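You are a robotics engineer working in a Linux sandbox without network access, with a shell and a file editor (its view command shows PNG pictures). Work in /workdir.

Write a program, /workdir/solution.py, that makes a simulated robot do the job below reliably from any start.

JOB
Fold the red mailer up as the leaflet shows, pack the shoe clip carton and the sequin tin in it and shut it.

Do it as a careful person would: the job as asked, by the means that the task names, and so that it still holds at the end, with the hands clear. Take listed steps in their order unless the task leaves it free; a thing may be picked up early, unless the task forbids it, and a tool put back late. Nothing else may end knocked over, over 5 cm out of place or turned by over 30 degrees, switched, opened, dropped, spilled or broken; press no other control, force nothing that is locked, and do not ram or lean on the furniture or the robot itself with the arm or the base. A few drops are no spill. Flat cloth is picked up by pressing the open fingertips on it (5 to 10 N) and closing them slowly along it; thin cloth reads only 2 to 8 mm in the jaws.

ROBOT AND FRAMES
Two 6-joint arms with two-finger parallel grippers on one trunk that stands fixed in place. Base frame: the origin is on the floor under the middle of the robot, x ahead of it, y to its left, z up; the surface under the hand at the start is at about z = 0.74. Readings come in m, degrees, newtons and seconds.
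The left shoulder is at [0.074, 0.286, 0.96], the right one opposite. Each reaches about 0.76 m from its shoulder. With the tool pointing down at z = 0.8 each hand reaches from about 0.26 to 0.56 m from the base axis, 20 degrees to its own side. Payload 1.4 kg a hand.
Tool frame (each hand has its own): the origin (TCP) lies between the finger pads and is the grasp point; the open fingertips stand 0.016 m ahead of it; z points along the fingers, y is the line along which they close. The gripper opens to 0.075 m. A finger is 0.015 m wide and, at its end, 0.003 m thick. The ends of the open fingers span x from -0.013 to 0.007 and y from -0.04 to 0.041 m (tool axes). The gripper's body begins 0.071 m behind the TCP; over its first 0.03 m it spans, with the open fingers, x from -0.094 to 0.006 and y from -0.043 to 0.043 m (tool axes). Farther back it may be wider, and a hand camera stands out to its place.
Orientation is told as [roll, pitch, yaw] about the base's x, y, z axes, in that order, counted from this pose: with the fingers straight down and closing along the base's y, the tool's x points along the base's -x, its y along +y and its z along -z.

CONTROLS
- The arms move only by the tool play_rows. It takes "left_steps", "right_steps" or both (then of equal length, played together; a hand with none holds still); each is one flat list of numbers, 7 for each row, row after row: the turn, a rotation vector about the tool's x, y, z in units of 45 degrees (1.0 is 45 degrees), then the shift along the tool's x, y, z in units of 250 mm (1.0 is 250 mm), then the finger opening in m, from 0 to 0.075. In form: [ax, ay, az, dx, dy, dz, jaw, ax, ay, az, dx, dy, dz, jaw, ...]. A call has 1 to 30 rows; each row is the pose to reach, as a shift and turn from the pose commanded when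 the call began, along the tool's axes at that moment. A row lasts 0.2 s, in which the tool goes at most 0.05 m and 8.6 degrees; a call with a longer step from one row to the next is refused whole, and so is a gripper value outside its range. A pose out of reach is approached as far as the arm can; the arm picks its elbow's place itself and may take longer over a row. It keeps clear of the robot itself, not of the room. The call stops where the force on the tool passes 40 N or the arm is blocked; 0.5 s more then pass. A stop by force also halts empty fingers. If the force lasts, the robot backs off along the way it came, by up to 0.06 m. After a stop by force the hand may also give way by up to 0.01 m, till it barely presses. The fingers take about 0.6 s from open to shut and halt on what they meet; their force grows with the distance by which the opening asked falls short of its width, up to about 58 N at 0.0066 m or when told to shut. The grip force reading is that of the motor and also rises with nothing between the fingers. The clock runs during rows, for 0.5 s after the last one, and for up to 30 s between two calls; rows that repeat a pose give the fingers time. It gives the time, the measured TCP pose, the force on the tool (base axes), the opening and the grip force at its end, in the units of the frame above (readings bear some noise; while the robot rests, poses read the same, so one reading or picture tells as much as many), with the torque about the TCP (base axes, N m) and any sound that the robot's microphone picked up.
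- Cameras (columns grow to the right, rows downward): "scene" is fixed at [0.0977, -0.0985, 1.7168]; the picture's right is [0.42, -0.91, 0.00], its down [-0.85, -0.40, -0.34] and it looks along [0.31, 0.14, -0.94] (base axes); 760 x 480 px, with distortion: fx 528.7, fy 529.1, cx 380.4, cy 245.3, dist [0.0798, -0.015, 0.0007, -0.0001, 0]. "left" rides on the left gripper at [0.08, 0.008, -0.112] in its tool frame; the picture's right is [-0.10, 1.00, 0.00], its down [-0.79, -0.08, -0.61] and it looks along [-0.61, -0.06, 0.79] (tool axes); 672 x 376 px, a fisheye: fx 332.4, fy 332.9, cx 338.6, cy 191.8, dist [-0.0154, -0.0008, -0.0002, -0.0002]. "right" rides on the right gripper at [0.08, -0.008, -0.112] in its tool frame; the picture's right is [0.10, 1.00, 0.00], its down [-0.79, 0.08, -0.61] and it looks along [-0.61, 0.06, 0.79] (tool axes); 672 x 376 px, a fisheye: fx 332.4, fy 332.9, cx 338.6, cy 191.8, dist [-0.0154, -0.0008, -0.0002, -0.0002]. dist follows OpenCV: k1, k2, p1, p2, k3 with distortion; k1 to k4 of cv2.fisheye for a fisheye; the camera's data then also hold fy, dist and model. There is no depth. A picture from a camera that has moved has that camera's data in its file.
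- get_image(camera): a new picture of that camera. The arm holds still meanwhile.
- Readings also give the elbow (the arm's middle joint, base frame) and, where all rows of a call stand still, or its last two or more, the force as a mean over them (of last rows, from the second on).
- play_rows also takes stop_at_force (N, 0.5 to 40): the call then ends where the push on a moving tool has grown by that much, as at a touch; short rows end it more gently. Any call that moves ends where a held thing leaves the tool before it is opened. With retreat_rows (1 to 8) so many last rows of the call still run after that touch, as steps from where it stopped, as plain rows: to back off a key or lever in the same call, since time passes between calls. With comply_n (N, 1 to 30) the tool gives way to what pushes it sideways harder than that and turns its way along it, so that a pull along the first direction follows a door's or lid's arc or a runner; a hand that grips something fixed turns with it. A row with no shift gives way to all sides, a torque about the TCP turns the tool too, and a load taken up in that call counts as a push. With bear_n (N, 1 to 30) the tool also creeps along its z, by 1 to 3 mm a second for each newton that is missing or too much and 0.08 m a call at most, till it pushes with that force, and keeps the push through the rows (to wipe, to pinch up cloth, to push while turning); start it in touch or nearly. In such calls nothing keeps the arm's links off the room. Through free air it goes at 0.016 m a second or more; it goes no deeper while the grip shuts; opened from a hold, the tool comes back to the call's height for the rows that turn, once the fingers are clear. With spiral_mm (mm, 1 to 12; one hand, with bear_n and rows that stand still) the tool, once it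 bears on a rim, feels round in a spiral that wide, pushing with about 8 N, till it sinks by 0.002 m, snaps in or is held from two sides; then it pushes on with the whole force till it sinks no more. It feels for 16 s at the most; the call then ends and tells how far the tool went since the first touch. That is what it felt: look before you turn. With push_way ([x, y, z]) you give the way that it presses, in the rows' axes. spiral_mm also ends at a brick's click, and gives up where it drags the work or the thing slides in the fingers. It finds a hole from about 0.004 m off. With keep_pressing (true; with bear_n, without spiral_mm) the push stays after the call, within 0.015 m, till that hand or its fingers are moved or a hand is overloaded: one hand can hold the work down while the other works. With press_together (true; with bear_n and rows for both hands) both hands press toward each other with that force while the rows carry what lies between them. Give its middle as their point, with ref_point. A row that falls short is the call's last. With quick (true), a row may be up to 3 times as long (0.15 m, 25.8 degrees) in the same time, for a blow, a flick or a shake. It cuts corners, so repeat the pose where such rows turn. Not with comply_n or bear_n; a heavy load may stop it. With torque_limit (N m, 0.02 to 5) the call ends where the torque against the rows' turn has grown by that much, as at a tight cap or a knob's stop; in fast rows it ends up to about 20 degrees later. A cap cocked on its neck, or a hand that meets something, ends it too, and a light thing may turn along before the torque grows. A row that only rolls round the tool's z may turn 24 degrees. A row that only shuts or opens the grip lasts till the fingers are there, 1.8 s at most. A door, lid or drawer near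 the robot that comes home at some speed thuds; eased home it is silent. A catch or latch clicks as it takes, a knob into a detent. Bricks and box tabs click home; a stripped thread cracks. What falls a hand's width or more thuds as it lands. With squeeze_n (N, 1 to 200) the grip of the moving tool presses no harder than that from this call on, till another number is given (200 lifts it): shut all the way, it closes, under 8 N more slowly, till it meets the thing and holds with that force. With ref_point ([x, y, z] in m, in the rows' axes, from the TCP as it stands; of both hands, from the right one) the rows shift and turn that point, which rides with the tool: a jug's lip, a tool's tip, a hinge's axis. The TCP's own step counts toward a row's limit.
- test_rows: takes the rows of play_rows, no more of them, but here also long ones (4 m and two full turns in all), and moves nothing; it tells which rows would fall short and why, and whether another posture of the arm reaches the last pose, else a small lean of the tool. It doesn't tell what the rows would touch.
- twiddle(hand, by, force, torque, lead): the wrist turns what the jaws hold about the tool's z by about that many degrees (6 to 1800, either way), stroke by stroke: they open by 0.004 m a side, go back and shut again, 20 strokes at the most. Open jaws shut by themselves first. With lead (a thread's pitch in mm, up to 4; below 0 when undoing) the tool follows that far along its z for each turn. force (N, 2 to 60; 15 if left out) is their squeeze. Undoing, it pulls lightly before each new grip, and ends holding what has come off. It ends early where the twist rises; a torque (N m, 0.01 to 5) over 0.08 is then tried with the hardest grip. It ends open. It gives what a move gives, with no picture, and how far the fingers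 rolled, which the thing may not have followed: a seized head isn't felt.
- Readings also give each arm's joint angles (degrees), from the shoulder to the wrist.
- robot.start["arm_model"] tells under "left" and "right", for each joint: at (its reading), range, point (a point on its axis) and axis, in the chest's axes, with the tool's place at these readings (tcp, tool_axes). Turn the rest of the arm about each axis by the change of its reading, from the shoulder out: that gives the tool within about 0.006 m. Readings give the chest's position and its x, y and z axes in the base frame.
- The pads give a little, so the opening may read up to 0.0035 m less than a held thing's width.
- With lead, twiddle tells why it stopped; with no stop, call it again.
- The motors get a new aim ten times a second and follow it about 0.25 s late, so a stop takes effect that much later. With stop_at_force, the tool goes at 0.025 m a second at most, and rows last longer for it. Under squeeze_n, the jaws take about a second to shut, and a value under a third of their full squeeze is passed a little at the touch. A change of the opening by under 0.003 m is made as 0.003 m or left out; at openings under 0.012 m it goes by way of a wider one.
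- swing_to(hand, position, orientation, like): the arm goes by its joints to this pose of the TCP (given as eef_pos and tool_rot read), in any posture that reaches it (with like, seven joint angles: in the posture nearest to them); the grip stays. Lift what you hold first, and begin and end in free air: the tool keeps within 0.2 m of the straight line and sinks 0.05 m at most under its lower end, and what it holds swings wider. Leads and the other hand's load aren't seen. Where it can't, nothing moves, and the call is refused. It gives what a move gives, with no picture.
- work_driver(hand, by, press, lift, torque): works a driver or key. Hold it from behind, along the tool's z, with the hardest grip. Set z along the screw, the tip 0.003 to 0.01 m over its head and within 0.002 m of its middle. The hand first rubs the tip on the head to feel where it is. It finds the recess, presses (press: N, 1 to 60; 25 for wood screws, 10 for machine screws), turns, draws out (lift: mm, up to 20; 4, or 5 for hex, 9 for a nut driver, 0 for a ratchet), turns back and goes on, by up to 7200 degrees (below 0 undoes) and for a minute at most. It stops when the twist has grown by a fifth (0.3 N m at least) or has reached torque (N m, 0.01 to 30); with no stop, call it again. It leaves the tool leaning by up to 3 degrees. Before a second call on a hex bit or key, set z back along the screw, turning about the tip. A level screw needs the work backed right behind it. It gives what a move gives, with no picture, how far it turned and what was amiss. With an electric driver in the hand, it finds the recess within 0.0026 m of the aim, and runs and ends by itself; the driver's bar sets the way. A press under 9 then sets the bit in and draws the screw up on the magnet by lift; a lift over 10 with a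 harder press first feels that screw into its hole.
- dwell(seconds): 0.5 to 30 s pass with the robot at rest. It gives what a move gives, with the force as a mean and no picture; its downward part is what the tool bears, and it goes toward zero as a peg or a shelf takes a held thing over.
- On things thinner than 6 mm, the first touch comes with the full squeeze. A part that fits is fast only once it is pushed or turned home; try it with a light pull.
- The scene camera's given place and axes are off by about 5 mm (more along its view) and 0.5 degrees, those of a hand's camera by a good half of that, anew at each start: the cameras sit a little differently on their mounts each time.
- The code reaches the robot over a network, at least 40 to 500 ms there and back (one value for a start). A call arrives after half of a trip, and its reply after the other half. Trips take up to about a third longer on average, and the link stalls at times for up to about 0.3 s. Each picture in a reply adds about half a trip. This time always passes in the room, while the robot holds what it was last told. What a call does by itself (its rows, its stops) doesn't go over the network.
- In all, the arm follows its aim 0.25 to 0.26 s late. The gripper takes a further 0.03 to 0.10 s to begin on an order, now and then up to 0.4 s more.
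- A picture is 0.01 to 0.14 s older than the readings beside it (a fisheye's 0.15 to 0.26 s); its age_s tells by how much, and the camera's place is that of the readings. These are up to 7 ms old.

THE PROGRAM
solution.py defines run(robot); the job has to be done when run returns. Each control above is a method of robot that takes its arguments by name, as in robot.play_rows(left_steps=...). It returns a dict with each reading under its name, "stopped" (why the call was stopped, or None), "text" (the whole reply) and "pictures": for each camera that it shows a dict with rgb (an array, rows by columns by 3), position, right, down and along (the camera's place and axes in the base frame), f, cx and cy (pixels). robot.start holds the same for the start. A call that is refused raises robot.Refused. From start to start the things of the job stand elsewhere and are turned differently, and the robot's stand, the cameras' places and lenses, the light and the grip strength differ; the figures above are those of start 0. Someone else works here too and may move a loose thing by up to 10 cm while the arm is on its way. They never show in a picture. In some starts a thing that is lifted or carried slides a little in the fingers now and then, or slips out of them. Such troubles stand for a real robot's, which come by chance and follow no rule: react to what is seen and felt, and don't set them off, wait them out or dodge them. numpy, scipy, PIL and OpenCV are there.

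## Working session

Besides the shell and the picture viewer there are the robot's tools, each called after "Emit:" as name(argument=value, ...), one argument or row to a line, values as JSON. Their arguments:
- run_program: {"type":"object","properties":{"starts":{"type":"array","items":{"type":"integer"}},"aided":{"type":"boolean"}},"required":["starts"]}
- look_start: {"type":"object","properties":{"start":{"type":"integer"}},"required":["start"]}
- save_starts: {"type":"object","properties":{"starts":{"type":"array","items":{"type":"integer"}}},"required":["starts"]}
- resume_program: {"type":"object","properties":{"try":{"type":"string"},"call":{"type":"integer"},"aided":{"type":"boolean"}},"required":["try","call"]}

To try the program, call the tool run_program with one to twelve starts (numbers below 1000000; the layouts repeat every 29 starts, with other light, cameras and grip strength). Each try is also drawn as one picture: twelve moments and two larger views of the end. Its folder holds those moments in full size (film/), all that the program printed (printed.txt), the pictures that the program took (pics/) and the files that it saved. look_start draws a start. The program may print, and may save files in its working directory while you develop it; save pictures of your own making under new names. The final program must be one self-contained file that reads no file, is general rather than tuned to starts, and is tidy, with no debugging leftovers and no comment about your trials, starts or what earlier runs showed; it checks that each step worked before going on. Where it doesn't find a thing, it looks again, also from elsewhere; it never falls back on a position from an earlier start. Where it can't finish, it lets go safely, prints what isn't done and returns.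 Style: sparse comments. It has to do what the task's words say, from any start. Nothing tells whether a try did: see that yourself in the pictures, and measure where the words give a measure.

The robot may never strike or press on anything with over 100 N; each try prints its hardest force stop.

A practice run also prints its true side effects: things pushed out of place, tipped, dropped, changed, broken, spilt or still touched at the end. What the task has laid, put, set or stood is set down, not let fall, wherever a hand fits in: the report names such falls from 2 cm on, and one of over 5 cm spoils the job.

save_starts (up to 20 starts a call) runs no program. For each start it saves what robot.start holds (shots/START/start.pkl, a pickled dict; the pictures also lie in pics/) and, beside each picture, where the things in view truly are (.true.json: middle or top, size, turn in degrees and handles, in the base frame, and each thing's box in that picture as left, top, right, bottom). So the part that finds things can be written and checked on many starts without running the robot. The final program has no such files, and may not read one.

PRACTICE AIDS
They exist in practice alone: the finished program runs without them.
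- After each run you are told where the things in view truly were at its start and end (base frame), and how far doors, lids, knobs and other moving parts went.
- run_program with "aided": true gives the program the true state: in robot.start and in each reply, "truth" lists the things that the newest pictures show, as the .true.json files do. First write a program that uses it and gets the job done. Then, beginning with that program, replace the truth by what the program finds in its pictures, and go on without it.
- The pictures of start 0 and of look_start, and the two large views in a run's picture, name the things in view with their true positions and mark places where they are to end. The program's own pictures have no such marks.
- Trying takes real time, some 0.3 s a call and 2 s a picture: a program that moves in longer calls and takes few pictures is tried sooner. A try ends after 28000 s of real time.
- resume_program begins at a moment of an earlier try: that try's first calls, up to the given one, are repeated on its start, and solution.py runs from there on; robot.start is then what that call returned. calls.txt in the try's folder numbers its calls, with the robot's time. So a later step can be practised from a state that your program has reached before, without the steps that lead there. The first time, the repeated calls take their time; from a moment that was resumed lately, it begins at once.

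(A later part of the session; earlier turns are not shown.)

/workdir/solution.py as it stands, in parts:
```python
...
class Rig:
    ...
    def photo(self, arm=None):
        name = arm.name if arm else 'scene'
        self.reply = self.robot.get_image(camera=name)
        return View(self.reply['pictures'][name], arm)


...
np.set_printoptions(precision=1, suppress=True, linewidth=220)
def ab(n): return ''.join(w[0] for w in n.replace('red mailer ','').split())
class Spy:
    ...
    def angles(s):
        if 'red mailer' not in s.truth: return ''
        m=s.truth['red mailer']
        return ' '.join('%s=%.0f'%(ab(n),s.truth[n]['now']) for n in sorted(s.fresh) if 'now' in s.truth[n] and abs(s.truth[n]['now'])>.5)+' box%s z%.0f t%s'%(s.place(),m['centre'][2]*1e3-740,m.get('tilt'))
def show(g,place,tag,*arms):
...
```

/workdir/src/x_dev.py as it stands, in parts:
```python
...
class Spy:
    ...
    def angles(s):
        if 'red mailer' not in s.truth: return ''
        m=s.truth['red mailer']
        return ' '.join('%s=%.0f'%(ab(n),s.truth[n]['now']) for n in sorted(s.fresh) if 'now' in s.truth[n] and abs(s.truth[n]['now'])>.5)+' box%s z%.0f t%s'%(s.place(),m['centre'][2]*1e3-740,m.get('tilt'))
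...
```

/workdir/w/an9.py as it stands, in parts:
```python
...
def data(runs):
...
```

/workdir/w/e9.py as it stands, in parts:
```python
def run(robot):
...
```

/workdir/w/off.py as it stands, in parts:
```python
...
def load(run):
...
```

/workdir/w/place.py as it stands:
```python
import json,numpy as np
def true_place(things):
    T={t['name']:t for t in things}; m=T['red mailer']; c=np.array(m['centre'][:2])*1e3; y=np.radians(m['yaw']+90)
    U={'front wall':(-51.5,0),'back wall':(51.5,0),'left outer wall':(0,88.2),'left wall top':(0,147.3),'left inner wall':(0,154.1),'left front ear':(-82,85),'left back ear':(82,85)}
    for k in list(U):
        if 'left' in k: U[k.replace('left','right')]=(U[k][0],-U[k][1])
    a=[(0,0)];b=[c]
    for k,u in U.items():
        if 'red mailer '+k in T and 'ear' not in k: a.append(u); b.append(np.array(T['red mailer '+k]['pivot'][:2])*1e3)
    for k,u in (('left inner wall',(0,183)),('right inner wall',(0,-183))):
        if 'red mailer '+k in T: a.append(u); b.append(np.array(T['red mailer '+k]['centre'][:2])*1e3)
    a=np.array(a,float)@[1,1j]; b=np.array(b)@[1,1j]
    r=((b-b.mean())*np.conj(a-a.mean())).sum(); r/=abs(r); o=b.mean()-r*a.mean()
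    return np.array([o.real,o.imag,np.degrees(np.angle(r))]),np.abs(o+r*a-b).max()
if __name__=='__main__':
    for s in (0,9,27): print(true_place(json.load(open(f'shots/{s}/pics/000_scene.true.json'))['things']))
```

View /workdir/w/v.png

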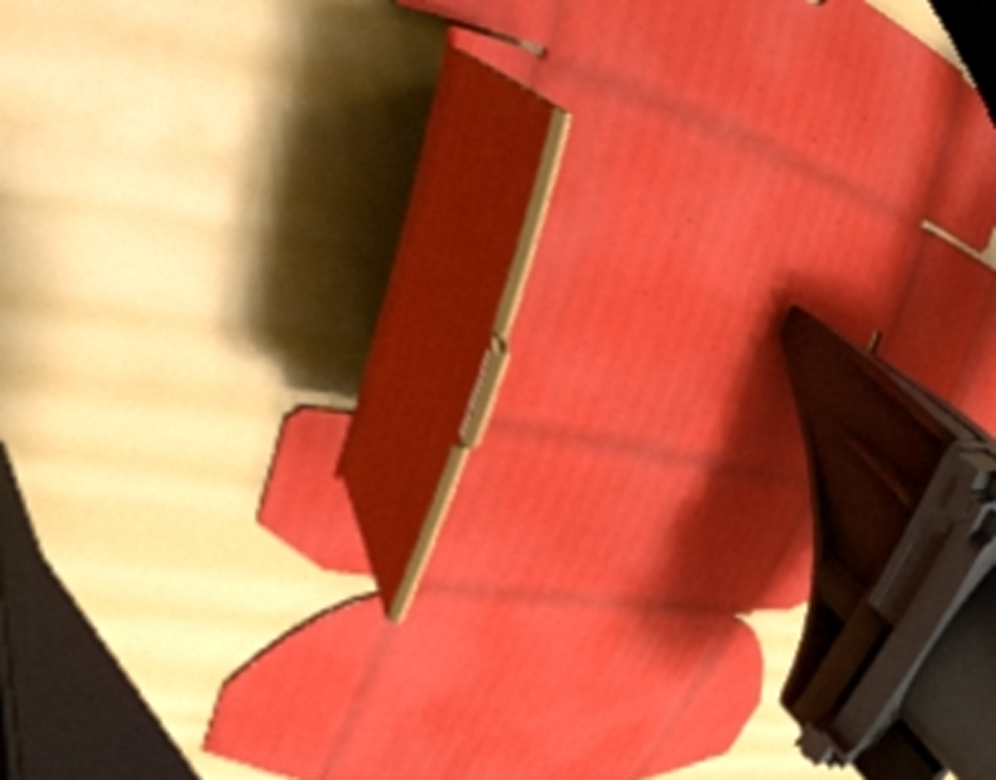

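```bash
cd /workdir; cat > src/a_core.py <<'E'
import cv2
import numpy as np
from scipy.ndimage import map_coordinates
from scipy.spatial.transform import Rotation

# Millimetres, newtons and degrees throughout; only joint vectors are in radians.
X, Y, Z = np.eye(3)
TABLE = 740.0
DOWN = np.diag([-1.0, 1.0, -1.0])
TIP = np.array([0.0, 0.0, 16.0])
OPEN = 75.0
JOINTS = [0, 1, 3, 4, 5, 6]
STIFFNESS = np.array([80e3, 80e3, 80e3, 10e3, 10e3, 10e3])
LAG = np.array([0, 0, 0, 0.4, 0.4, 0.4])
PLAY = np.radians([0.16, 0.12, 0, 0, 0.1, 0.04])
SAG = np.radians([0, 0.07, 0, 0.33, 0.2, 0]) * 14e-3
MOUNT = {'left': ([80.1, 7.8, -127.6], [-28.45, -31.37, 91.77]),
         'right': ([79.9, -7.8, -127.6], [-30.57, -27.72, 81.09])}


class Failed(Exception):
    pass


def spin(axis, angle):
    x, y, z = axis
    c, s = np.cos(angle), np.sin(angle)
    k = 1 - c
    return np.array([[c + x * x * k, x * y * k - z * s, x * z * k + y * s],
                     [x * y * k + z * s, c + y * y * k, y * z * k - x * s],
                     [x * z * k - y * s, y * z * k + x * s, c + z * z * k]])


def rot(axis, degrees):
    return spin(axis, np.radians(degrees))


def exp(degrees):
    angle = np.linalg.norm(degrees)
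    return rot(np.asarray(degrees) / angle, angle) if angle > 1e-10 else np.eye(3)


def log(R):
    w = np.array([R[2, 1] - R[1, 2], R[0, 2] - R[2, 0], R[1, 0] - R[0, 1]]) / 2
    s, c = np.linalg.norm(w), (np.trace(R) - 1) / 2
    if c < -0.9:
        return Rotation.from_matrix(R).as_rotvec(degrees=True)
    return np.degrees(w * np.arctan2(s, c) / s if s > 1e-12 else w)


def wrap(degrees):
    return (degrees + 180) % 360 - 180


def stance(yaw=0.0, lean=0.0, toward=0.0):
    """Tool axes: fingers down, turned by yaw, the wrist leaning toward a bearing."""
    a = np.radians(toward)
    return rot([-np.sin(a), np.cos(a), 0], lean) @ rot(Z, yaw) @ DOWN


class Arm:
    """Kinematics of the fingertips.

    errors: joint offsets (6), shift (3) and tilt (2) of the stand, camera mount (6), local rest (6).
    """

    def __init__(self, start, name):
        model = start['arm_model'][name]
        chest = np.array(start['chest position'])
        self.name, self.side = name, 1 if name == 'left' else -1
        self.zero = np.radians(model['at'])[JOINTS]
        self.limits = np.radians(model['range'])[JOINTS]
        self.points = (np.array(model['point'])[JOINTS] + chest) * 1e3
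        axes = np.array(model['axis'])[JOINTS]
        self.axes = axes / np.linalg.norm(axes, axis=1)[:, None]
        self.tool = Rotation.from_matrix(np.array(model['tool_axes']).T).as_matrix()
        self.tip = (np.array(model['tcp']) + chest) * 1e3 + self.tool @ TIP
        self.errors = np.zeros(23)
        self.slack = np.radians([0.4, 1.5, 1.0, 0.8, 0.8, 0.7])
        self.lead = np.zeros(6)
        self.load = np.zeros(3)
        self.read(start)
        self.sent = self.q.copy()
        self.adrift = True
        self.aim = self.pose()
        self.jaw = min(self.width, OPEN)

    def read(self, reply):
        n = self.name
        R = Rotation.from_euler('xyz', reply[n + '_tool_rot'], degrees=True).as_matrix() @ DOWN
        p = np.array(reply[n + '_eef_pos']) * 1e3 + R @ TIP
        self.q = self.inverse(p, R, np.radians(reply[n + '_joint angles'])[JOINTS])[0]
        self.width = reply[n + '_width'] * 1e3
        self.force = np.array(reply[n + '_ft_force'])

    def forward(self, q):
        R, t = np.eye(3), np.zeros(3)
        axes, points = np.empty((6, 3)), np.empty((6, 3))
        for i in range(6):
            axes[i], points[i] = R @ self.axes[i], R @ self.points[i] + t
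            R = R @ spin(self.axes[i], q[i] - self.zero[i])
            t = points[i] - R @ self.points[i]
        return R @ self.tip + t, R @ self.tool, axes, points

    def torques(self, q, force, back=0.0):
        p, R, axes, points = self.forward(q)
        return np.cross(axes, p - back * R[:, 2] - points) @ force

    def inverse(self, p, R, q, margin=-0.05, offset=0.0):
        low, high = self.limits[:, 0] + margin, self.limits[:, 1] - margin
        for _ in range(40):
            at, turn, axes, points = self.forward(q + offset)
            miss = np.r_[p - at, 100 * np.radians(log(R @ turn.T))]
            if miss @ miss < 1e-4:
                break
            J = np.vstack([np.cross(axes, at - points).T, 100 * axes.T])
            pull = J.T @ miss
            J[:, ((q <= low) & (pull < 0)) | ((q >= high) & (pull > 0))] = 0
            step = np.linalg.solve(J.T @ J + 10 * np.eye(6), J.T @ miss)
            if np.abs(step).max() < 1e-5:
                break
            q = np.clip(q + step * min(1, 0.4 / np.abs(step).max()), low, high)
        return q, np.linalg.norm(miss)

    def offset(self, q, errors):
        return np.radians(errors[:6]) + SAG * self.torques(q, -Z, 130)

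    def pose(self, q=None, errors=None):
        """Where the fingertips truly are."""
        q = self.q - PLAY * self.lead if q is None else q
        e = self.errors if errors is None else errors
        p, R = self.forward(q + self.offset(q, e))[:2]
        tilt = exp([e[9], e[10], 0])
        return self.points[0] + tilt @ (p - self.points[0]) + e[6:9] + e[17:20], exp(e[20:]) @ tilt @ R

    def solve(self, p, R, q):
        e = self.errors
        tilt = exp([e[9], e[10], 0])
        p = self.points[0] + tilt.T @ (p - self.points[0] - e[6:9] - e[17:20])
        return self.inverse(p, tilt.T @ exp(e[20:]).T @ R, q, 0.045, self.offset(q, e))

    def camera(self, p, R, errors):
        place, turn = MOUNT[self.name]
        return p + R @ (place + errors[11:14]), R @ exp(errors[14:17]) @ exp(turn)


class To:
    """A waypoint of the fingertips; what is left out stays. load is a push in newtons."""

    def __init__(self, p=None, R=None, jaw=None, load=None, step=None):
        self.p, self.R, self.jaw, self.load, self.step = p, R, jaw, load, step


class Rig:
    def __init__(self, robot):
        self.robot = robot
        self.left, self.right = self.arms = [Arm(robot.start, n) for n in ('left', 'right')]
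        self.heard = ''

    def note(self, reply):
        for arm in self.arms:
            arm.read(reply)
        self.heard += ' '.join(line for line in reply['text'].split('\n')
                               if not line.startswith(('clock', 'left_', 'right_', 'chest', 'left joints', 'right joints')))
        return reply

    def wait(self, seconds=0.5):
        self.note(self.robot.dwell(seconds=seconds))

    def anchor(self, arm):
        """Make the commanded pose known again, in free air."""
        q = arm.q
        p, R = arm.forward(q)[:2]
        self.note(self.robot.swing_to(
            hand=arm.name, position=((p - R @ TIP) / 1e3).tolist(),
            orientation=Rotation.from_matrix(R @ DOWN).as_euler('xyz', degrees=True).tolist()))
        arm.sent, arm.adrift = q, False
        arm.lead, arm.load, arm.aim = np.zeros(6), np.zeros(3), arm.pose()

    def sample(self, paths, step):
        last = {arm: (*arm.aim, arm.jaw, arm.load) for arm in paths}
        rows = {arm: [] for arm in paths}
        for i in range(max(map(len, paths.values()))):
            goal, count = {}, 1
            for arm, path in paths.items():
                w = path[i] if i < len(path) else To()
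                goal[arm] = [old if new is None else new
                             for old, new in zip(last[arm], (w.p, w.R, w.jaw, w.load))]
                pace = w.step or step
                far = np.linalg.norm(goal[arm][0] - last[arm][0]) / pace
                turn = np.linalg.norm(log(last[arm][1].T @ goal[arm][1])) / min(7, pace / 2)
                count = max(count, int(np.ceil(max(far, turn) - 0.05)))
            for arm in paths:
                (p, R, _, load), (p1, R1, jaw, load1) = last[arm], goal[arm]
                w = log(R.T @ R1)
                rows[arm] += [(p + (p1 - p) * f, R @ exp(w * f), jaw, load + (np.array(load1) - load) * f)
                              for f in np.arange(1, count + 1) / count]
            last = goal
        return rows

    def move(self, paths, step=30.0, hold=0, **options):
        """Play the waypoints, leading each joint by its friction's dead band."""
        rows = self.sample(paths, step)
        wanted, plan = {}, {arm: [] for arm in paths}
        for arm in paths:
            q, wanted[arm] = arm.q, []
            for p, R, _, _ in rows[arm]:
                q, arm.miss = arm.solve(p, R, q)
                wanted[arm].append(q)
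        at = {arm: arm.solve(*arm.aim, arm.q)[0] if arm.load.any() else arm.q for arm in paths}
        begin = dict(at)
        jaw = {arm: arm.jaw for arm in paths}
        push = {arm: arm.torques(arm.q, arm.load) / STIFFNESS for arm in paths}
        for k in range(len(rows[arm])):
            reverse = False
            for arm in paths:
                change = wanted[arm][k] - at[arm]
                lead = np.where(np.abs(change) > 0.002, np.sign(change), arm.lead)
                reverse |= bool(np.any((lead != arm.lead)[:3] & (np.abs(change)[:3] > 0.005)))
                arm.lead = lead
            if reverse and step < 15:
                for arm in paths:
                    plan[arm].append((at[arm] + arm.lead * arm.slack + push[arm], jaw[arm]))
            for arm in paths:
                q = wanted[arm][k]
                ahead = LAG * (wanted[arm][min(k + 1, len(rows[arm]) - 1)] - q)
                at[arm] = np.where(np.abs(q - at[arm]) > 0.002, q, at[arm])
                jaw[arm], push[arm] = rows[arm][k][2], arm.torques(q, rows[arm][k][3]) / STIFFNESS
                plan[arm].append((at[arm] + arm.lead * (arm.slack + PLAY) + push[arm] + ahead, jaw[arm]))
        for arm in paths:
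            plan[arm] += plan[arm][-1:] * hold
            p, R, arm.jaw, arm.load = rows[arm][-1]
            arm.aim, arm.travel = (p, R), wanted[arm][-1] - begin[arm]
        return self.play(plan, options)

    def play(self, plan, options):
        poses = {arm: [(arm.sent, arm.jaw)] for arm in plan}
        for k in range(len(next(iter(plan.values())))):
            parts = 1
            for arm in plan:
                (p, R), (p1, R1) = (arm.forward(q)[:2] for q in (poses[arm][-1][0], plan[arm][k][0]))
                parts = max(parts, np.linalg.norm(p1 - p - (R1 - R) @ TIP) / 46, np.linalg.norm(log(R.T @ R1)) / 8)
            parts = int(np.ceil(parts))
            for arm in plan:
                q, (q1, jaw) = poses[arm][-1][0], plan[arm][k]
                q1 = np.clip(q1, arm.limits[:, 0] + 0.005, arm.limits[:, 1] - 0.005)
                poses[arm] += [(q + (q1 - q) * (i + 1) / parts, jaw) for i in range(parts)]
        for first in range(1, len(poses[arm]), 30):
            steps = {}
            for arm in plan:
                p0, R0 = arm.forward(arm.sent)[:2]
                steps[arm.name + '_steps'] = flat = []
                for arm.sent, jaw in poses[arm][first:first + 30]:
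                    p, R = arm.forward(arm.sent)[:2]
                    flat += np.r_[log(R0.T @ R) / 45, R0.T @ (p - p0 - (R - R0) @ TIP) / 250, jaw / 1e3].tolist()
            reply = self.note(self.robot.play_rows(**steps, **options))
            short = [arm for arm in plan if reply['stopped'] or arm.name + ' hand out of reach' in reply['text']]
            for arm in short:
                arm.sent, arm.aim, arm.adrift = arm.q.copy(), arm.pose(), True
                arm.lead, arm.load = np.zeros(6), np.zeros(3)
            if short:
                return False
        return True

    def learn(self, arm):
        """After a move through free air: adapt the dead bands to what was left over."""
        sure = (np.abs(arm.travel) > 0.03) & (np.sign(arm.travel) == arm.lead)
        seen = np.clip((arm.sent - arm.q) * arm.lead, 0.002, 0.045)
        arm.slack = np.where(sure, arm.slack + 0.3 * (seen - arm.slack), arm.slack)
E
cat > src/b_vis.py <<'E'


CARD = 2.7


class Panel:
    """One flat part of the blank: u runs toward the lid, v to the left."""

    def __init__(self, name, parent, pivot, outward, outline, cuts):
        self.name, self.parent = name, parent
        self.pivot = np.array([*pivot, 0.0])
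        self.axis = np.cross([*outward, 0.0], Z)
        self.outline = np.array([[*p, 0.0] for p in outline])
        ends = np.roll(self.outline, -1, 0)
        along = ends - self.outline
        self.normals = np.cross(along, Z) / np.linalg.norm(along, axis=1)[:, None]
        self.normals *= np.sign(((self.outline - self.outline.mean(0)) * self.normals).sum(1))[:, None]
        points, normals, cut = [], [], []
        for a, d, n, kind in zip(self.outline, along, self.normals, cuts):
            count = int(np.linalg.norm(d) / 4) if kind != '-' else 0
            points += [a + d * (i + 0.5) / count for i in range(count)]
            normals += [n] * count
            cut += [kind == 'c'] * count
        self.rim, self.rim_normals = np.reshape(points, (-1, 3)), np.reshape(normals, (-1, 3))
        self.cut = np.array(cut, bool)


def make_panels():
    def both(half):
        return half + [(u, -v) for u, v in half[::-1]]

    panels = [
        Panel('base', None, (0, 0), (1, 0), both([(-51.5, 88.2), (51.5, 88.2)]), 'ffff'),
        Panel('front', 'base', (-51.5, 0), (-1, 0), both([(-110, 11), (-110, 85), (-51.5, 85)]), 'cfffc-'),
        Panel('back', 'base', (51.5, 0), (1, 0), both([(51.5, 85), (110.2, 85)]), 'ffff'),
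        Panel('lid', 'back', (110.2, 0), (1, 0), both([(110.2, 77.2), (210, 77.2)]), 'fff-'),
        Panel('tuck', 'lid', (210, 0), (1, 0), both([(210, 72.4), (245, 72.1), (257, 65.3), (263, 52)]), 'ccccccc-')]
    for s, side in (1, 'left '), (-1, 'right '):
        def add(name, parent, v, outline, cuts):
            parent = parent if parent in ('base', 'front', 'back', 'lid') else side + parent
            panels.append(Panel(side + name, parent, (0, s * v), (0, s), [(u, s * w) for u, w in outline], cuts))

        ear = [(54.5, 85), (55.8, 132.2), (92, 132.2), (106.7, 108), (108.2, 85)]
        add('front ear', 'front', 85, [(-u, v) for u, v in ear], 'cccc-')
        add('back ear', 'back', 85, ear, 'cccc-')
        add('outer', 'base', 88.2, [(-52.4, 88.2), (-52.4, 147.3), (52.4, 147.3), (52.4, 88.2)], 'cfc-')
        add('top', 'outer', 147.3, [(-48, 147.3), (-48, 154.1), (48, 154.1), (48, 147.3)], 'cfc-')
        add('inner', 'top', 154.1, [(-47.8, 154.1), (-45.8, 211.4), (-11, 211.4), (11, 211.4), (45.8, 211.4),
                                    (47.8, 154.1)], 'cc-cc-')
        add('wing', 'lid', 77.2, [(113, 77.2), (114, 82), (124, 101), (138, 116.8), (160, 126.5), (186, 126.5),
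                                  (203, 77.2)], '-ccccc-')
    return {panel.name: panel for panel in panels}


PANELS = make_panels()
CREASES = list(PANELS)[1:]


def unfold(place, angles):
    """The pose (R, t) of every panel, for the base's place (x, y, yaw) and the creases' angles."""
    poses = {'base': (rot(Z, place[2]), np.array([place[0], place[1], TABLE + CARD / 2]))}
    for name, angle in zip(CREASES, angles):
        panel = PANELS[name]
        R, t = poses[panel.parent]
        turned = R @ rot(panel.axis, angle)
        poses[name] = turned, t + (R - turned) @ panel.pivot
    return poses


def hand_hulls(p, R, jaw, side):
    """Convex parts of a hand, as corner points."""
    def block(xs, ys, zs):
        return [(x, y, z) for x in xs for y in ys for z in zs]

    parts = [block((-94, 6), (-43, 43), (-75, -96)), block((-73, -15), (-29, 29), (-96, -200)),
             block((64, 98), (8 * side - 16, 8 * side + 16), (-122, -156)) + block((0,), (-10, 10), (-125, -145))]
    for s in (-1, 1):
        y = s * jaw / 2
        parts.append(block((-5, 6), (y, y + 3 * s), (0,)) + block((-50, 6), (y, y + 11 * s), (-40,))
                     + block((-80, 6), (y, y + 22 * s), (-65, -75)))
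    return [p + np.array(part) @ R.T for part in parts]


class View:
    APEX = np.array([[6.0, -39.6, -0.2], [6.0, 39.6, -0.2]])

    def __init__(self, picture, arm=None):
        self.data, self.arm, self.rgb = picture, arm, picture['rgb']
        if arm:
            self.q, self.width = arm.q - PLAY * arm.lead, arm.width
        self.given = np.array(picture['position']) * 1e3, Rotation.from_matrix(
            np.array([picture['right'], picture['down'], picture['along']]).T).as_matrix()
        image = self.rgb.astype(np.float32) + 6
        self.redness = np.clip(3 * (0.72 - image[..., 1] / image[..., 0]), 0, 1)
        self.light = np.log(image[..., 0])

    def camera(self, errors):
        if self.arm:
            return self.arm.camera(*self.arm.pose(self.q, errors), errors)
        return self.given[0] + errors[:3], exp(errors[3:]) @ self.given[1]

    def lens(self, q):
        d = self.data
        k = d['dist']
        if d['model'] == 'fisheye':
            r = np.hypot(q[..., 0], q[..., 1]) + 1e-12
            t = np.arctan2(r, q[..., 2])
            t2 = t * t
            s = t * (1 + t2 * (k[0] + t2 * (k[1] + t2 * (k[2] + t2 * k[3])))) / r
            x, y = q[..., 0] * s, q[..., 1] * s
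        else:
            z = np.maximum(q[..., 2], 1.0)
            a, b = q[..., 0] / z, q[..., 1] / z
            r2 = np.minimum(a * a + b * b, 2.0)
            s = 1 + r2 * (k[0] + r2 * (k[1] + r2 * k[4]))
            x = a * s + 2 * k[2] * a * b + k[3] * (r2 + 2 * a * a)
            y = b * s + k[2] * (r2 + 2 * b * b) + 2 * k[3] * a * b
        return np.stack([d['f'] * x + d['cx'], d['fy'] * y + d['cy']], -1)

    def project(self, points):
        return self.lens((points - self.c) @ self.C)

    def apexes(self, errors):
        c, C = self.arm.camera(np.zeros(3), np.eye(3), errors)
        return self.lens((self.APEX - c) @ C)

    def fingertips(self):
        """Pixels of the two open fingertips, or None."""
        if not self.arm or self.width < OPEN - 1:
            return None
        found = []
        for x, y in np.round(self.apexes(np.zeros(23))).astype(int):
            patch = cv2.resize(self.rgb[y - 28:y + 32, x - 28:x + 28].max(2).astype(np.float32),
                               None, fx=4, fy=4, interpolation=cv2.INTER_CUBIC)
            dark, light = np.percentile(patch[-40:], 8), np.percentile(patch[:60], 25)
            labels = cv2.connectedComponents((patch < (dark + light) / 2).astype(np.uint8))[1]
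            ys, xs = np.nonzero(labels == np.bincount(labels[-1], minlength=2)[1:].argmax() + 1)
            if light - dark < 40 or not len(ys):
                return None
            span = xs[ys == ys.min() + 8]
            if ys.min() < 4 or not 0 < len(span) < 50:
                return None
            found.append([x - 28.5 + (span.mean() + 0.5) / 4, y - 28.5 + ys.min() / 4])
        return np.array(found)

    def screen(self, arms):
        """Mark the pixels that the robot's own parts cover."""
        self.covered = np.zeros(self.light.shape, np.uint8)
        ball = np.array([(x, y, z) for x in (-30, 30) for y in (-30, 30) for z in (-30, 30)])
        for arm in arms:
            p, R = arm.pose()
            hulls = hand_hulls(p, R, arm.width, arm.side)
            joints = arm.forward(arm.q)[3]
            if arm is self.arm:
                hulls = hulls[:1] + hulls[3:]
            else:
                hulls += [np.r_[a + ball, b + ball] for a, b in zip(joints[1:5], joints[2:])]
            for hull in hulls:
                hull = ((hull[:, None] + hull) / 2).reshape(-1, 3)
                hull = hull[(hull - self.c) @ self.C[:, 2] > 10]
                if len(hull):
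                    cv2.fillConvexPoly(self.covered, cv2.convexHull(self.project(hull).astype(np.int32)), 1)
        self.covered = cv2.dilate(self.covered, np.ones((9, 9), np.uint8))

    def outline(self, poses):
        """The visible edge points of the red faces, their pixels and outward pixel normals."""
        P, N, owner, cut = [], [], [], []
        for i, (name, panel) in enumerate(PANELS.items()):
            R, t = poses[name]
            face = np.sign((self.c - t) @ R[:, 2])
            P.append((panel.rim + face * CARD / 2 * Z) @ R.T + t)
            N.append(panel.rim_normals @ R.T)
            owner.append(np.full(len(panel.rim), i))
            cut.append(panel.cut)
        P, N, owner, cut = map(np.concatenate, (P, N, owner, cut))
        return P, N, owner, cut


class Belief:
    """One Kalman filter for the arms' and cameras' errors, the mailer's place and its creases."""
    SCENE, PLACE, ANGLES = slice(46, 52), slice(52, 55), slice(55, 55 + len(CREASES))
    LOCAL = np.array([0.7, 0.7, 0.5, 0.14, 0.14, 0.14])

    def __init__(self, arms):
        self.arms = arms
        spread = np.r_[0.5, 1.2, 0.7, 4, 2.5, 2.5, 20, 15, 15, 0.7, 1, 3, 3, 3, 0.35, 0.35, 0.35, self.LOCAL]
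        self.P = np.diag(np.r_[spread, spread, 5, 5, 7, 0.5, 0.5, 0.5, 10, 10, 3, np.full(len(CREASES), 0.3)] ** 2)
        self.x = np.zeros(len(self.P))
        for arm in arms:
            part = self.part(arm)
            arm.errors = self.x[part]
            H = self.slopes(lambda e: arm.pose(np.radians([25, 35, 90, 55, 85, 0]), e)[0], arm.errors)
            gain = self.P[part, part] @ H.T
            self.P[part, part] -= gain @ np.linalg.solve(H @ gain + 8 ** 2 * np.eye(3), gain.T)
        self.place, self.angles = self.x[self.PLACE], self.x[self.ANGLES]

    def part(self, arm):
        return slice(0, 23) if arm is self.arms[0] else slice(23, 46) if arm else self.SCENE

    @staticmethod
    def slopes(function, x):
        zero = function(x)
        return np.array([(function(x + d) - zero) * 100 for d in np.eye(len(x)) / 100]).T

    def reset(self, index, value, spread):
        self.P[index, :] = self.P[:, index] = 0
        index = np.arange(len(self.x))[index]
        self.x[index], self.P[index, index] = value, np.square(spread)
E
```

```text
(no output)
```

```bash
cd /workdir; python - <<'E'
s=open('src/b_vis.py').read()
i=s.index("    def outline(self, poses):"); j=s.index("class Belief:")
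s=s[:i]+'''    def edges(self, poses, names):
        """The visible edge points of the red faces, with their pixels and outward pixel normals."""
        P, N, T, owner, cut = [], [], [], [], []
        for name in names:
            panel, (R, t) = PANELS[name], poses[name]
            facing = (self.c - t - R @ panel.outline.mean(0)) @ R[:, 2]
            if abs(facing) < 8:
                continue
            P.append((panel.rim + np.sign(facing) * CARD / 2 * Z) @ R.T + t)
            N.append(panel.rim_normals @ R.T)
            T.append(np.cross(R[:, 2], N[-1]))
            owner += [list(PANELS).index(name)] * len(panel.rim)
            cut.append(panel.cut)
        if not P:
            return None
        P, N, T, cut, owner = *map(np.concatenate, (P, N, T, cut)), np.array(owner)
        uv = self.project(P)
        n = (self.project(P + T) - uv)[:, ::-1] * [1, -1]
        n /= np.linalg.norm(n, axis=1)[:, None] + 1e-9
        n *= np.sign(((self.project(P + N) - uv) * n).sum(1))[:, None]
        ray = P - self.c
        far = np.linalg.norm(ray, axis=1)
        across = np.cross(T, ray / far[:, None])
        across *= np.sign((across * N).sum(1))[:, None]
        hidden = self.depth(P - across, poses) < far - 3
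        backed = np.isfinite(self.depth(P + 2.5 * across, poses))
        pale = cut & (-(N * ray).sum(1) / far * CARD * self.data['f'] / far > 1.5)
        pixel = np.clip(uv.round().astype(int), 0, np.array(self.light.shape[::-1]) - 1)
        ok = ~hidden & (np.abs(pixel - uv).max(1) < 1) & (self.covered[pixel[:, 1], pixel[:, 0]] == 0)
        ok &= ray @ self.C[:, 2] > 0
        return P[ok], uv[ok], n[ok], owner[ok], (pale | ~backed)[ok]

    def depth(self, points, poses):
        """How far the rays through these points run till they meet the mailer."""
        rays = points - self.c
        rays /= np.linalg.norm(rays, axis=1)[:, None]
        nearest = np.full(len(rays), np.inf)
        for name, panel in PANELS.items():
            R, t = poses[name]
            eye, ways = (self.c - t) @ R, rays @ R
            far = (np.sign(eye[2]) * CARD / 2 - eye[2]) / (ways[:, 2] + 1e-12)
            spot = eye + far[:, None] * ways
            inside = (spot @ panel.normals.T < (panel.outline * panel.normals).sum(1) + 0.3).all(1) & (far > 0)
            nearest = np.where(inside, np.minimum(nearest, far), nearest)
        return nearest

    def contrast(self, uv, n, clear, s):
        """How much each place along the normals looks like the edge of a red face."""
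        def sample(image, shift):
            at = uv[:, None] + (s + shift)[..., None] * n[:, None]
            return map_coordinates(image, at[..., ::-1].transpose(2, 0, 1), order=1, cval=np.nan)

        inside, outside = sample(self.redness, -1.2), sample(self.redness, 1.2)
        step = np.abs(sample(self.light, -1.2) - sample(self.light, 1.2))
        score = np.maximum(inside - outside, 0) + ~clear[:, None] * np.minimum(1.5 * step, 0.6) * inside * outside
        return np.nan_to_num(score * (sample(self.covered, 0) == 0))


'''+s[j:]
s=s.replace("self.covered = cv2.dilate(self.covered, np.ones((9, 9), np.uint8))","self.covered = cv2.dilate(self.covered, np.ones((9, 9), np.uint8)).astype(np.float32)")
s+='''
    def sensitivity(self, view, poses, P, uv, n, owner):
        """How far each edge pixel moves along its normal with each number of the state."""
        g = np.array([((view.project(P + d) - uv) * n).sum(1) * 10 for d in np.eye(3) / 10]).T
        part = self.part(view.arm)

        def camera(e):
            c, C = view.camera(e)
            return np.r_[c, np.radians(log(C @ view.C.T))]

        H = np.zeros((len(P), len(self.x)))
        H[:, part] = -np.c_[g, np.cross(P - view.c, g)] @ self.slopes(camera, self.x[part])
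        H[:, self.PLACE] = np.c_[g[:, :2], np.radians(np.cross(P - poses['base'][1], g)[:, 2])]
        for i, name in enumerate(PANELS):
            own = owner == i
            while name != 'base' and own.any():
                panel, (R, t) = PANELS[name], poses[name]
                lever = np.cross(P[own] - t - R @ panel.pivot, g[own]) @ (R @ panel.axis)
                H[own, self.ANGLES.start + CREASES.index(name)] = np.radians(lever)
                name = panel.parent
        return H

    def update(self, view):
        """Fit the state to a picture. Returns, for each panel, its matched and its expected edge points."""
        part = self.part(view.arm)
        if view.arm:
            self.reset(slice(part.stop - 6, part.stop), 0, self.LOCAL)
        prior, firm = self.x.copy(), np.linalg.inv(self.P)
        base, pull = firm.copy(), np.zeros(len(prior))
        tips = view.fingertips()
        if tips is not None:
            H = np.zeros((4, len(prior)))
            H[:, part] = self.slopes(lambda e: view.apexes(e).ravel(), prior[part])
            base += H.T @ H
            pull = H.T @ (tips - view.apexes(prior[part])).ravel()
        view.c, view.C = view.camera(self.x[part])
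        view.screen(self.arms)
        for share in 1, 1, 0.6, 0.4, 0.25, 0.15, 0.08, 0.04, 0, 0:
            poses = unfold(self.place, self.angles)
            P, uv, n, owner, clear = view.edges(poses, PANELS)
            if len(P) < 10:
                self.x[:] = prior
                return np.zeros((2, len(PANELS)))
            H = self.sensitivity(view, poses, P, uv, n, owner)
            width = np.minimum(2.5 * np.sqrt(((H @ self.P) * H).sum(1)), 45) * share + 3
            s = np.arange(-width.max() - 1, width.max() + 1.1, 0.5)
            score = view.contrast(uv, n, clear, s)
            k = (score * (1 - 0.4 * np.abs(s) / width[:, None]) * (np.abs(s) < width[:, None])).argmax(1)
            k, i = np.clip(k, 1, len(s) - 2), np.arange(len(k))
            a, b, c = score[i, k - 1], score[i, k], score[i, k + 1]
            d = s[k] + 0.5 * np.clip(0.5 * (a - c) / (a - 2 * b + c - 1e-9), -1, 1)
            trust = (b > 0.2) * np.where(clear, 1, 0.3) / 1.5 ** 2
            change, scale = np.zeros(len(prior)), width / 4
            for _ in range(6):
                w = trust / (1 + ((d - H @ change) / scale) ** 2) / np.maximum(1, scale / 2)
                info = base + H.T @ (H * w[:, None])
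                change = np.linalg.solve(info, H.T @ (w * d) + pull - base @ (self.x - prior))
            self.x += change
            view.c, view.C = view.camera(self.x[part])
        self.P = np.linalg.inv(info)
        good = (trust > 0) & (np.abs(d - H @ change) < 1.5)
        view.fit = uv, good, clear
        return np.array([np.bincount(owner[clear & m], minlength=len(PANELS)) for m in (good, clear)])
'''
open('src/b_vis.py','w').write(s)
E
cat > w/off.py <<'E'
import json,glob,pickle,os,sys,time
for f in('src/a_core.py','src/b_vis.py','w/place.py'): exec(open(f).read().split("if __name__")[0])
np.set_printoptions(precision=1,suppress=True,linewidth=200)
def start(s):
    st=pickle.load(open(f'shots/{s%29}/start.pkl','rb')); return st,[Arm(st,n) for n in('left','right')],true_place(json.load(open(f'shots/{s%29}/pics/000_scene.true.json'))['things'])[0]
def picture(f):
    d=json.load(open(f[:-3]+'json')); d['rgb']=cv2.imread(f)[...,::-1]; return d
def draw(v,k=1.5):
    im=cv2.resize(v.rgb[...,::-1],None,fx=k,fy=k); m=cv2.resize(v.covered,None,fx=k,fy=k)>0; im[m,0]=im[m,0]//2+60
    if hasattr(v,'fit'):
        for p,g,c in zip(*v.fit): cv2.circle(im,tuple(((p+.5)*k-.5).round().astype(int)),1,((0,255,0) if c else (255,255,0)) if g else ((255,0,0) if c else (80,80,80)),-1)
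    return im
E
cat > w/an16.py <<'E'
exec(open('w/off.py').read())
for run in('012_start9','012_start3'):
    st,arms,place=start(int(run.split('start')[1])); b=Belief(arms); b.reset(b.PLACE,place+[5,-5,1],[8,8,2]); A={a.name:a for a in arms}
    fs=[f for f in sorted(glob.glob(f'runs/{run}/pics/*.png')) if '000_' not in f]; L=pickle.load(open(f'runs/{run}/log.pkl','rb'))
    order=[k+j for k in range(22) for j in(0,22)]; E=[]; t=time.time()
    for k in order:
        a=A[L[k][0]]; o=arms[a is arms[0]]; o.q=np.radians([-30,0,90,60,90,0]); a.q,a.sent,a.lead=L[k][1:]; a.width=75; v=View(picture(fs[k]),a)
        rel=lambda:rot(Z,-b.place[2])@(a.pose()[0]-np.r_[b.place[:2],0])
        a.errors[17:]=0; p0=rel(); n=b.update(v).sum(1); E.append(rel()-p0)
        if len(E)<13 or n[0]<.8*n[1]: print(a.name,n,E[-1],v.fingertips() is not None)
        if len(E)==3: cv2.imwrite('w/v.png',draw(v))
    print('rms',np.sqrt((np.array(E[12:])**2).mean(0)),'place',b.place-place,(time.time()-t)/44); print(arms[0].errors,arms[1].errors,b.angles,sep='\n')
E
python w/an16.py
```

```text
left [146 154] [12.2  9.   1.8] True
right [223 260] [ 0.2 -0.5  5.6] True
left [144 151] [-2.6  0.9  2.3] True
right [162 187] [-0.2 -2.3 -1.5] False
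left [179 212] [-1.1  1.3 -0.2] True
right [175 193] [-0.3  0.7 -1. ] True
left [221 229] [-4.   0.9 -1. ] True
right [220 233] [-1.3 -0.2 -0.7] True
left [220 246] [ 0.4 -1.4  0.8] True
right [202 211] [-0.2 -0.9 -0.9] True
left [241 269] [ 0.5 -1.6  1.3] True
right [160 180] [0.3 0.6 0.3] True
left [128 162] [0.7 0.7 0.4] True
rms [0.8 0.6 0.4] place [ 1.8 -6.5  0.2] 0.1869380853392861
[-0.2  1.  -0.6  5.2 -0.1 -1.1 19.8 -5.7 -4.8 -0.5 -1.2  1.4 -1.1 -1.  -0.1 -0.  -0.1  1.4 -0.6 -0.  -0.1 -0.1 -0.1]
[ -0.1   0.9  -0.4  -4.8  -0.8   1.8 -19.7 -10.2  -0.4  -0.4  -1.4   2.5   2.8  -5.   -0.1  -0.1  -0.4  -0.2  -0.2  -0.3  -0.   -0.   -0.1]
[ 0.4 -0.1  0.  -0.3 -0.  -0.1  0.2 -0.3 -0.3 -0.1 -0.1 -0.1  0.3 -0.3 -0.4 -0.1]
left [213 237] [ 9.1 -2.4  3.8] True
right [181 187] [4.7 0.6 1.7] True
left [160 172] [-2.6  1.9 -1.3] True
right [216 229] [-1.   0.7  0.1] True
left [165 179] [ 1.2  0.3 -0.9] True
right [224 274] [-0.1  2.1  0.2] True
left [112 124] [-0.4 -2.  -0.2] True
right [171 179] [-0.7  0.3 -0.6] True
left [260 294] [ 0.2 -0.5 -0.8] True
right [173 191] [-0.   0.4 -0.1] True
left [144 176] [-0.8  0.4  0. ] True
right [219 256] [-0.5  0.1  0.6] True
rms [0.5 0.5 0.4] place [ 0.7 -2.4 -0.2] 0.17820285125212235
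[ 0.5  0.2 -0.1  1.1  0.6  0.7  5.9 -0.8 -1.9  0.  -0.8  3.9  0.2  1.4 -0.4  0.3  0.1 -0.6 -0.1 -0.1 -0.1  0.   0. ]
[ 0.4 -0.   0.4 -0.9  1.8 -1.5 -2.2  0.7  1.6  0.1 -0.5  4.1 -0.1  0.6 -0.1  0.  -0.1  0.1 -0.5 -0.1  0.  -0.  -0.1]
[ 0.3 -0.1  0.1 -0.2 -0.1 -0.   0.1 -0.1 -0.1 -0.1  0.1  0.   0.3 -0.3 -0.3 -0.2]
```

```bash
cd /workdir; cat > w/des.py <<'E'
exec(open('w/off.py').read())
st,(L,R),_=start(27)
def frames(a,q):
    p,Rt,ax,pt=a.forward(q); s=a.side; fw=s*ax[4]
    F=[(p,Rt*[1,s,1]),(pt[5],np.c_[fw,np.cross(-Rt[:,2],fw)*s,-Rt[:,2]]),(pt[3],np.c_[fw,ax[3]*s,np.cross(fw,ax[3])])]
    d=pt[3]-pt[2]; d/=np.linalg.norm(d); F.append((pt[2],np.c_[d,ax[3]*s,np.cross(d,ax[3])]))
    return F
C0=[('fing',0,1,[4,1,-3],[0,12,-70],4),('slope',0,1,[-2,1,-4],[-68,10,-62],4),('rackA',0,2,[-4,34,-86],[-84,34,-86],10),('rackB',0,0,[-3,-33,-86],[-3,33,-86],10),('rackC',0,0,[-84,-33,-86],[-84,33,-86],10),
('motor',0,0,[-44,0,-115],[-44,0,-170],29),('cam',0,0,[82,2,-137],[82,10,-137],16),('stalk',0,0,[0,0,-132],[70,6,-132],9),
('l5',1,0,[1,5,35],[42,6,31],34),('l4',2,0,[79,-2,-85],[78,0,-55],26),('l4b',2,0,[5,-11,-5],[-20,22,20],38),('l4c',2,0,[0,0,0],[63,10,-15],18),('fore',3,0,[17,-30,45],[230,10,15],30)]
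def caps(a,q,jaw):
    F=frames(a,q); o=[]
    for n,f,k,p0,p1,r in C0:
        for s in((1,-1) if k else (1,)):
            o.append((n,*[F[f][0]+F[f][1]@(np.multiply(p,[1,s,1])+Y*jaw/2*s*(k==1)) for p in(p0,p1)],r))
    return [x[0] for x in o],*[np.array([x[i] for x in o]) for i in(1,2,3)]
def seg(a,b,c,d):
    u,v,w=b-a,d-c,a-c; A_=(u*u).sum(-1)+1e-6;B_=(u*v).sum(-1);C_=(v*v).sum(-1)+1e-6;D_=(u*w).sum(-1);E_=(v*w).sum(-1)
    s=np.clip((B_*E_-C_*D_)/(A_*C_-B_*B_+1e-3),0,1); t=np.clip((B_*s+E_)/C_,0,1); s=np.clip((B_*t-D_)/A_,0,1)
    return np.linalg.norm(w+s[...,None]*u-t[...,None]*v,axis=-1)
def gap(c1,c2):
    n,a,b,r=c1; m,c,d,s=c2; D=seg(a[:,None],b[:,None],c[None],d[None])-r[:,None]-s; k=D.argmin()
    return D.min(),n[k//len(m)]+'/'+m[k%len(m)]
Q0=np.radians([30,40,90,40,80,0])
def ik(a,place,uvz,s,q=Q0):
    B=rot(Z,place[2]); Rt=B@(stance(*s) if len(np.shape(s))==1 else s); p=np.r_[place[:2],TABLE]+B@np.array(uvz,float)
    q,m=a.inverse(p,Rt,q,.02)
    return q,(np.degrees(np.minimum(q-a.limits[:,0],a.limits[:,1]-q).min()) if m<1 else -m),p,Rt
def cloud(p,Rt,jaw,side):
    o=[]
    for k,h in enumerate(hand_hulls(p,Rt,jaw,side)):
        if k==2: hs=[h[:8],h[8:]]
        elif k>2: hs=[h[:8],h[4:]]
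        else: hs=[h]
        for h in hs:
            f=np.linspace(0,1,7)[:,None,None,None]; i,j=np.triu_indices(len(h),1)
            o.append((h[i]*f[:,0]+h[j]*(1-f[:,0])).reshape(-1,3))
    return np.concatenate(o)
def angles(**k):
    a=np.zeros(16)
    for n,v in k.items():
        for i,c in enumerate(CREASES):
            w=c.split(); ab=''.join(x[0] for x in w)
            if n in(c,ab) and (len(w)>1 or n==c) or (len(w)>1 and n==w[-1]): a[i]=v
    return a
def touch(pts,place,ang):
    out={}
    for n,(Rp,t) in unfold(place,ang).items():
        P=PANELS[n]; l=(pts-t)@Rp; e=np.maximum((l@P.normals.T-(P.outline*P.normals).sum(1)).max(1),0)
        out[n]=(np.hypot(e,np.maximum(np.abs(l[:,2])-CARD/2,0))).min()
    out['table']=pts[:,2].min()-TABLE
    return out
def near(pts,place,ang,lim=15): return {k:round(float(v)) for k,v in touch(pts,place,ang).items() if v<lim}
E
cat > w/d1.py <<'E'
exec(open('w/des.py').read())
import itertools
for place in([340,0,0],[420,0,0],[480,0,0]):
  res=[]
  for vl in(-20,-45):
    path=[ik(R,place,(-51.5-r*np.cos(t),vl,r*np.sin(t)),(90,0,0)) for t,r in zip(np.radians([0,45,90,135]),(61,55,50,50))]
    cs=[caps(R,p[0],0) for p in path]
    for (u,v),yaw,lean,tw,jaw in itertools.product([(25,-20),(25,20),(25,45)],(-120,-90,-45,0,45),(20,35,50),(20,55,90,125),(0,)):
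        q,m,_,_=ik(L,place,(u,v,3),(yaw,lean,tw))
        if m<3: continue
        c=caps(L,q,jaw); g=min(gap(c,x) for x in cs)
        res.append((round(g[0]),g[1],vl,(u,v),yaw,lean,tw,round(m)))
    print(place,[round(p[1]) for p in path])
  for d in(0,40,65):
    for r in sorted([r for r in res if abs(r[3][1]-r[2])<=d],reverse=True)[:3]: print('  ',d,r)
E
python w/d1.py
```

```text
[340, 0, 0] [55, 46, 42, 41]
[340, 0, 0] [58, 49, 44, 44]
   0 (5, 'fore/l4', -20, (25, -20), 45, 50, 55, 38)
   0 (-6, 'fore/l4c', -20, (25, -20), -45, 50, 55, 33)
   0 (-8, 'cam/rackC', -20, (25, -20), 0, 50, 55, 33)
   40 (23, 'fore/l4', -20, (25, 20), 0, 50, 55, 31)
   40 (18, 'fore/l4', -20, (25, 20), -45, 50, 55, 31)
   40 (15, 'fore/l4', -45, (25, -20), 0, 50, 55, 33)
   65 (45, 'fore/l4', -45, (25, 20), 0, 50, 55, 31)
   65 (41, 'fore/l4', -20, (25, 45), 0, 50, 55, 29)
   65 (31, 'rackA/rackA', -20, (25, 45), -45, 50, 55, 30)
[420, 0, 0] [49, 40, 34, 31]
[420, 0, 0] [52, 43, 37, 34]
   0 (-13, 'cam/rackC', -20, (25, -20), 45, 50, 90, 42)
   0 (-16, 'fore/l4', -20, (25, -20), 45, 35, 55, 18)
   0 (-19, 'l4b/l4', -20, (25, -20), 0, 50, 90, 43)
   40 (14, 'l4b/l4', -20, (25, 20), 0, 50, 90, 41)
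   40 (6, 'l4b/l4', -45, (25, -20), 0, 50, 90, 43)
   40 (-1, 'cam/rackC', -20, (25, 20), 45, 50, 90, 41)
   65 (26, 'rackA/rackA', -20, (25, 45), 0, 50, 90, 40)
   65 (26, 'rackA/rackA', -45, (25, 20), 0, 50, 90, 41)
   65 (23, 'fore/l4', -45, (25, 20), 0, 35, 55, 4)
[480, 0, 0] [42, 33, 24, 17]
[480, 0, 0] [45, 36, 28, 23]
   0 (-13, 'cam/rackC', -20, (25, -20), 45, 50, 90, 41)
   0 (-17, 'l4b/l4', -20, (25, -20), 0, 50, 90, 42)
   0 (-21, 'cam/motor', -20, (25, -20), 45, 50, 125, 39)
   40 (17, 'l4b/l4', -20, (25, 20), 0, 50, 90, 41)
   40 (8, 'l4b/l4', -45, (25, -20), 0, 50, 90, 42)
   40 (-1, 'cam/rackC', -20, (25, 20), 45, 50, 90, 40)
   65 (26, 'rackA/rackA', -20, (25, 45), 0, 50, 90, 40)
   65 (26, 'rackA/rackA', -45, (25, 20), 0, 50, 90, 41)
   65 (17, 'l4b/l4', -20, (25, 20), 0, 50, 90, 41)
```

```bash
cd /workdir; cat > src/x_dev.py <<'E'


import pickle, os, sys, time, copy
np.set_printoptions(precision=1, suppress=True, linewidth=220)
def ab(n): return ''.join(w[0] for w in n.split()) if ' ' in n else n[:2]
TRUE={n:'red mailer '+(n+' wall' if n in('front','back') or n.endswith(('outer','inner')) else n.replace('top','wall top').replace('wing','lid wing').replace('tuck','tuck flap')) for n in CREASES}
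class Spy:
    def __init__(s,robot):
        s._r=robot; s.start=robot.start; s.Refused=robot.Refused; s.truth={}; s.fresh=[]; s.n=0; s.clock=0; s.take(robot.start); s.shots=[]
    def take(s,r):
        s.clock=r.get('clock',s.clock)
        if 'truth' in r:
            for t in r['truth']: s.truth[t['name']]=t
            s.fresh=[t['name'] for t in r['truth']]
        return r
    def __getattr__(s,k):
        def f(**a):
            s.n+=1; return s.take(getattr(s._r,k)(**a))
        return f
    def place(s):
        m=s.truth['red mailer']; return np.array([m['centre'][0]*1e3,m['centre'][1]*1e3,m['yaw']+90])
    def now(s): return np.array([s.truth[TRUE[n]]['now'] if TRUE[n] in s.truth else 0 for n in CREASES])
    def angles(s):
        if 'red mailer' not in s.truth: return ''
        m=s.truth['red mailer']; z=m['centre'][2]*1e3-741
        return ' '.join('%s%s%.0f'%(ab(n),'=' if TRUE[n] in s.fresh else '~',a) for n,a in zip(CREASES,s.now()) if abs(a)>1.5)+' box(%.0f %.0f %.0f)'%tuple(s.place())+(' z%.0f t%s'%(z,m.get('tilt')) if z>1.5 or m.get('tilt') else '')
class Dev(Rig):
    def __init__(g,robot):
        Rig.__init__(g,Spy(robot)); g.b=Belief(g.arms); g.L,g.R=g.arms
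        if os.path.exists('/workdir/w/state.pkl') and robot.start['clock']>0: g.restore()
    def P(g,u,v,z): return np.r_[g.b.place[:2],TABLE]+rot(Z,g.b.place[2])@[u,v,z]
    def O(g,*a): return rot(Z,g.b.place[2])@stance(*a)
    def F(g,*f): return rot(Z,g.b.place[2])@np.array(f,float)
    def local(g,p): return rot(Z,-g.b.place[2])@(p-g.P(0,0,0))
    def look(g,arm=None,fit=True):
        name=arm.name if arm else 'scene'; v=View(g.robot.get_image(camera=name)['pictures'][name],arm)
        g.robot.shots.append(dict(n=g.robot.n,name=name,x=g.b.x.copy(),P=g.b.P.copy(),arms=[(a.q,a.lead,a.width) for a in g.arms],truth=copy.deepcopy(g.robot.truth),fresh=g.robot.fresh,now=g.robot.now()))
        pickle.dump(g.robot.shots,open('shots.pkl','wb'))
        if fit: return g.b.update(v).sum(1)
    def cheat(g,moved=2):
        g.b.reset(g.b.ANGLES,g.robot.now(),1); g.b.P[g.b.PLACE,g.b.PLACE]+=np.diag([moved,moved,moved/2])**2
    def show(g,tag,*arms):
        t='#%d %s'%(g.robot.n,tag)
        for a in arms: t+=' |%s%s e%s'%(a.name[0],g.local(a.aim[0]).round().astype(int),(g.local(a.pose()[0])-g.local(a.aim[0])).round().astype(int))
        print(t,'|',g.robot.angles(),g.heard); g.heard=''
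    def setup(g):
        g.b.reset(g.b.PLACE,g.robot.place(),[5,5,1.5]); P,O=g.P,g.O
        for a in g.arms: g.anchor(a)
        for u,v,z,yaw,lean,tw in((20,130,120,0,10,90),(60,120,90,30,35,110),(-20,110,60,-30,45,80),(-40,135,70,-85,5,90),(40,130,50,-10,25,170)):
            g.move({a:[To(P(u,a.side*v,z+10),O(a.side*yaw,lean,a.side*tw),OPEN),To(P(u,a.side*v,z),step=5)] for a in g.arms},hold=2)
            for a in g.arms: g.learn(a); g.look(a)
        g.show('setup %s'%g.b.place)
E
cat > w/e10.py <<'E'
def run(robot):
    g=Dev(robot); g.setup(); L,R=g.arms; P,O=g.P,g.O
    V=-24
    g.move({L:[To(P(20,25,40),O(0,45,90),0),To(P(20,25,10),step=6),To(P(20,25,3),step=4),To(load=-12*Z)],R:[To(P(-122,V,40),O(90,0,0),0),To(P(-122,V,10),step=6),To(P(-122,V,0),step=4),To(load=-2*Z)]},hold=1)
    g.look(R); g.show('down',L,R)
    g.move({R:[To(P(-112.5,V,0)),To(load=g.F(6,0,-2))]},4,hold=1); g.show('in',R)
    def arc(t,r,d=2.5):
        t=np.radians(t); return P(-51.5-r*np.cos(t)-d,V,r*np.sin(t))
    for t,r,f in((5,58.5,6),(10,58.5,6),(20,58.5,5),(30,58,3),(45,55,1),(60,52,0),(75,50,0)):
        g.move({R:[To(arc(t,r),load=g.F(f,0,0))]},4); g.show('up%d'%t,R)
    last=75
    for t in(75,100,115,130,145,160):
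        g.move({R:[To(arc(a,48)) for a in np.linspace(last,t,5)[1:]]},8,hold=1); g.show('to%d'%t,L,R)
        last=min(t-45,85)
        g.move({R:[To(arc(a,48)) for a in np.linspace(t,last,5)[1:]]},10,hold=1); g.show('rest',R)
        if t in(75,130): g.wait(8); g.show('later')
        if t in(75,115): g.look(R,0); g.look(None,0)
    g.move({R:[To(P(-110,V,90))]}); g.look(R,0); g.wait(20); g.show('later')
E
cat > mk <<'E'
cat src/a_core.py src/b_vis.py src/x_dev.py "$@" > solution.py; python -m py_compile solution.py
E
chmod +x mk; ./mk w/e10.py
```

```text
(no output)
```

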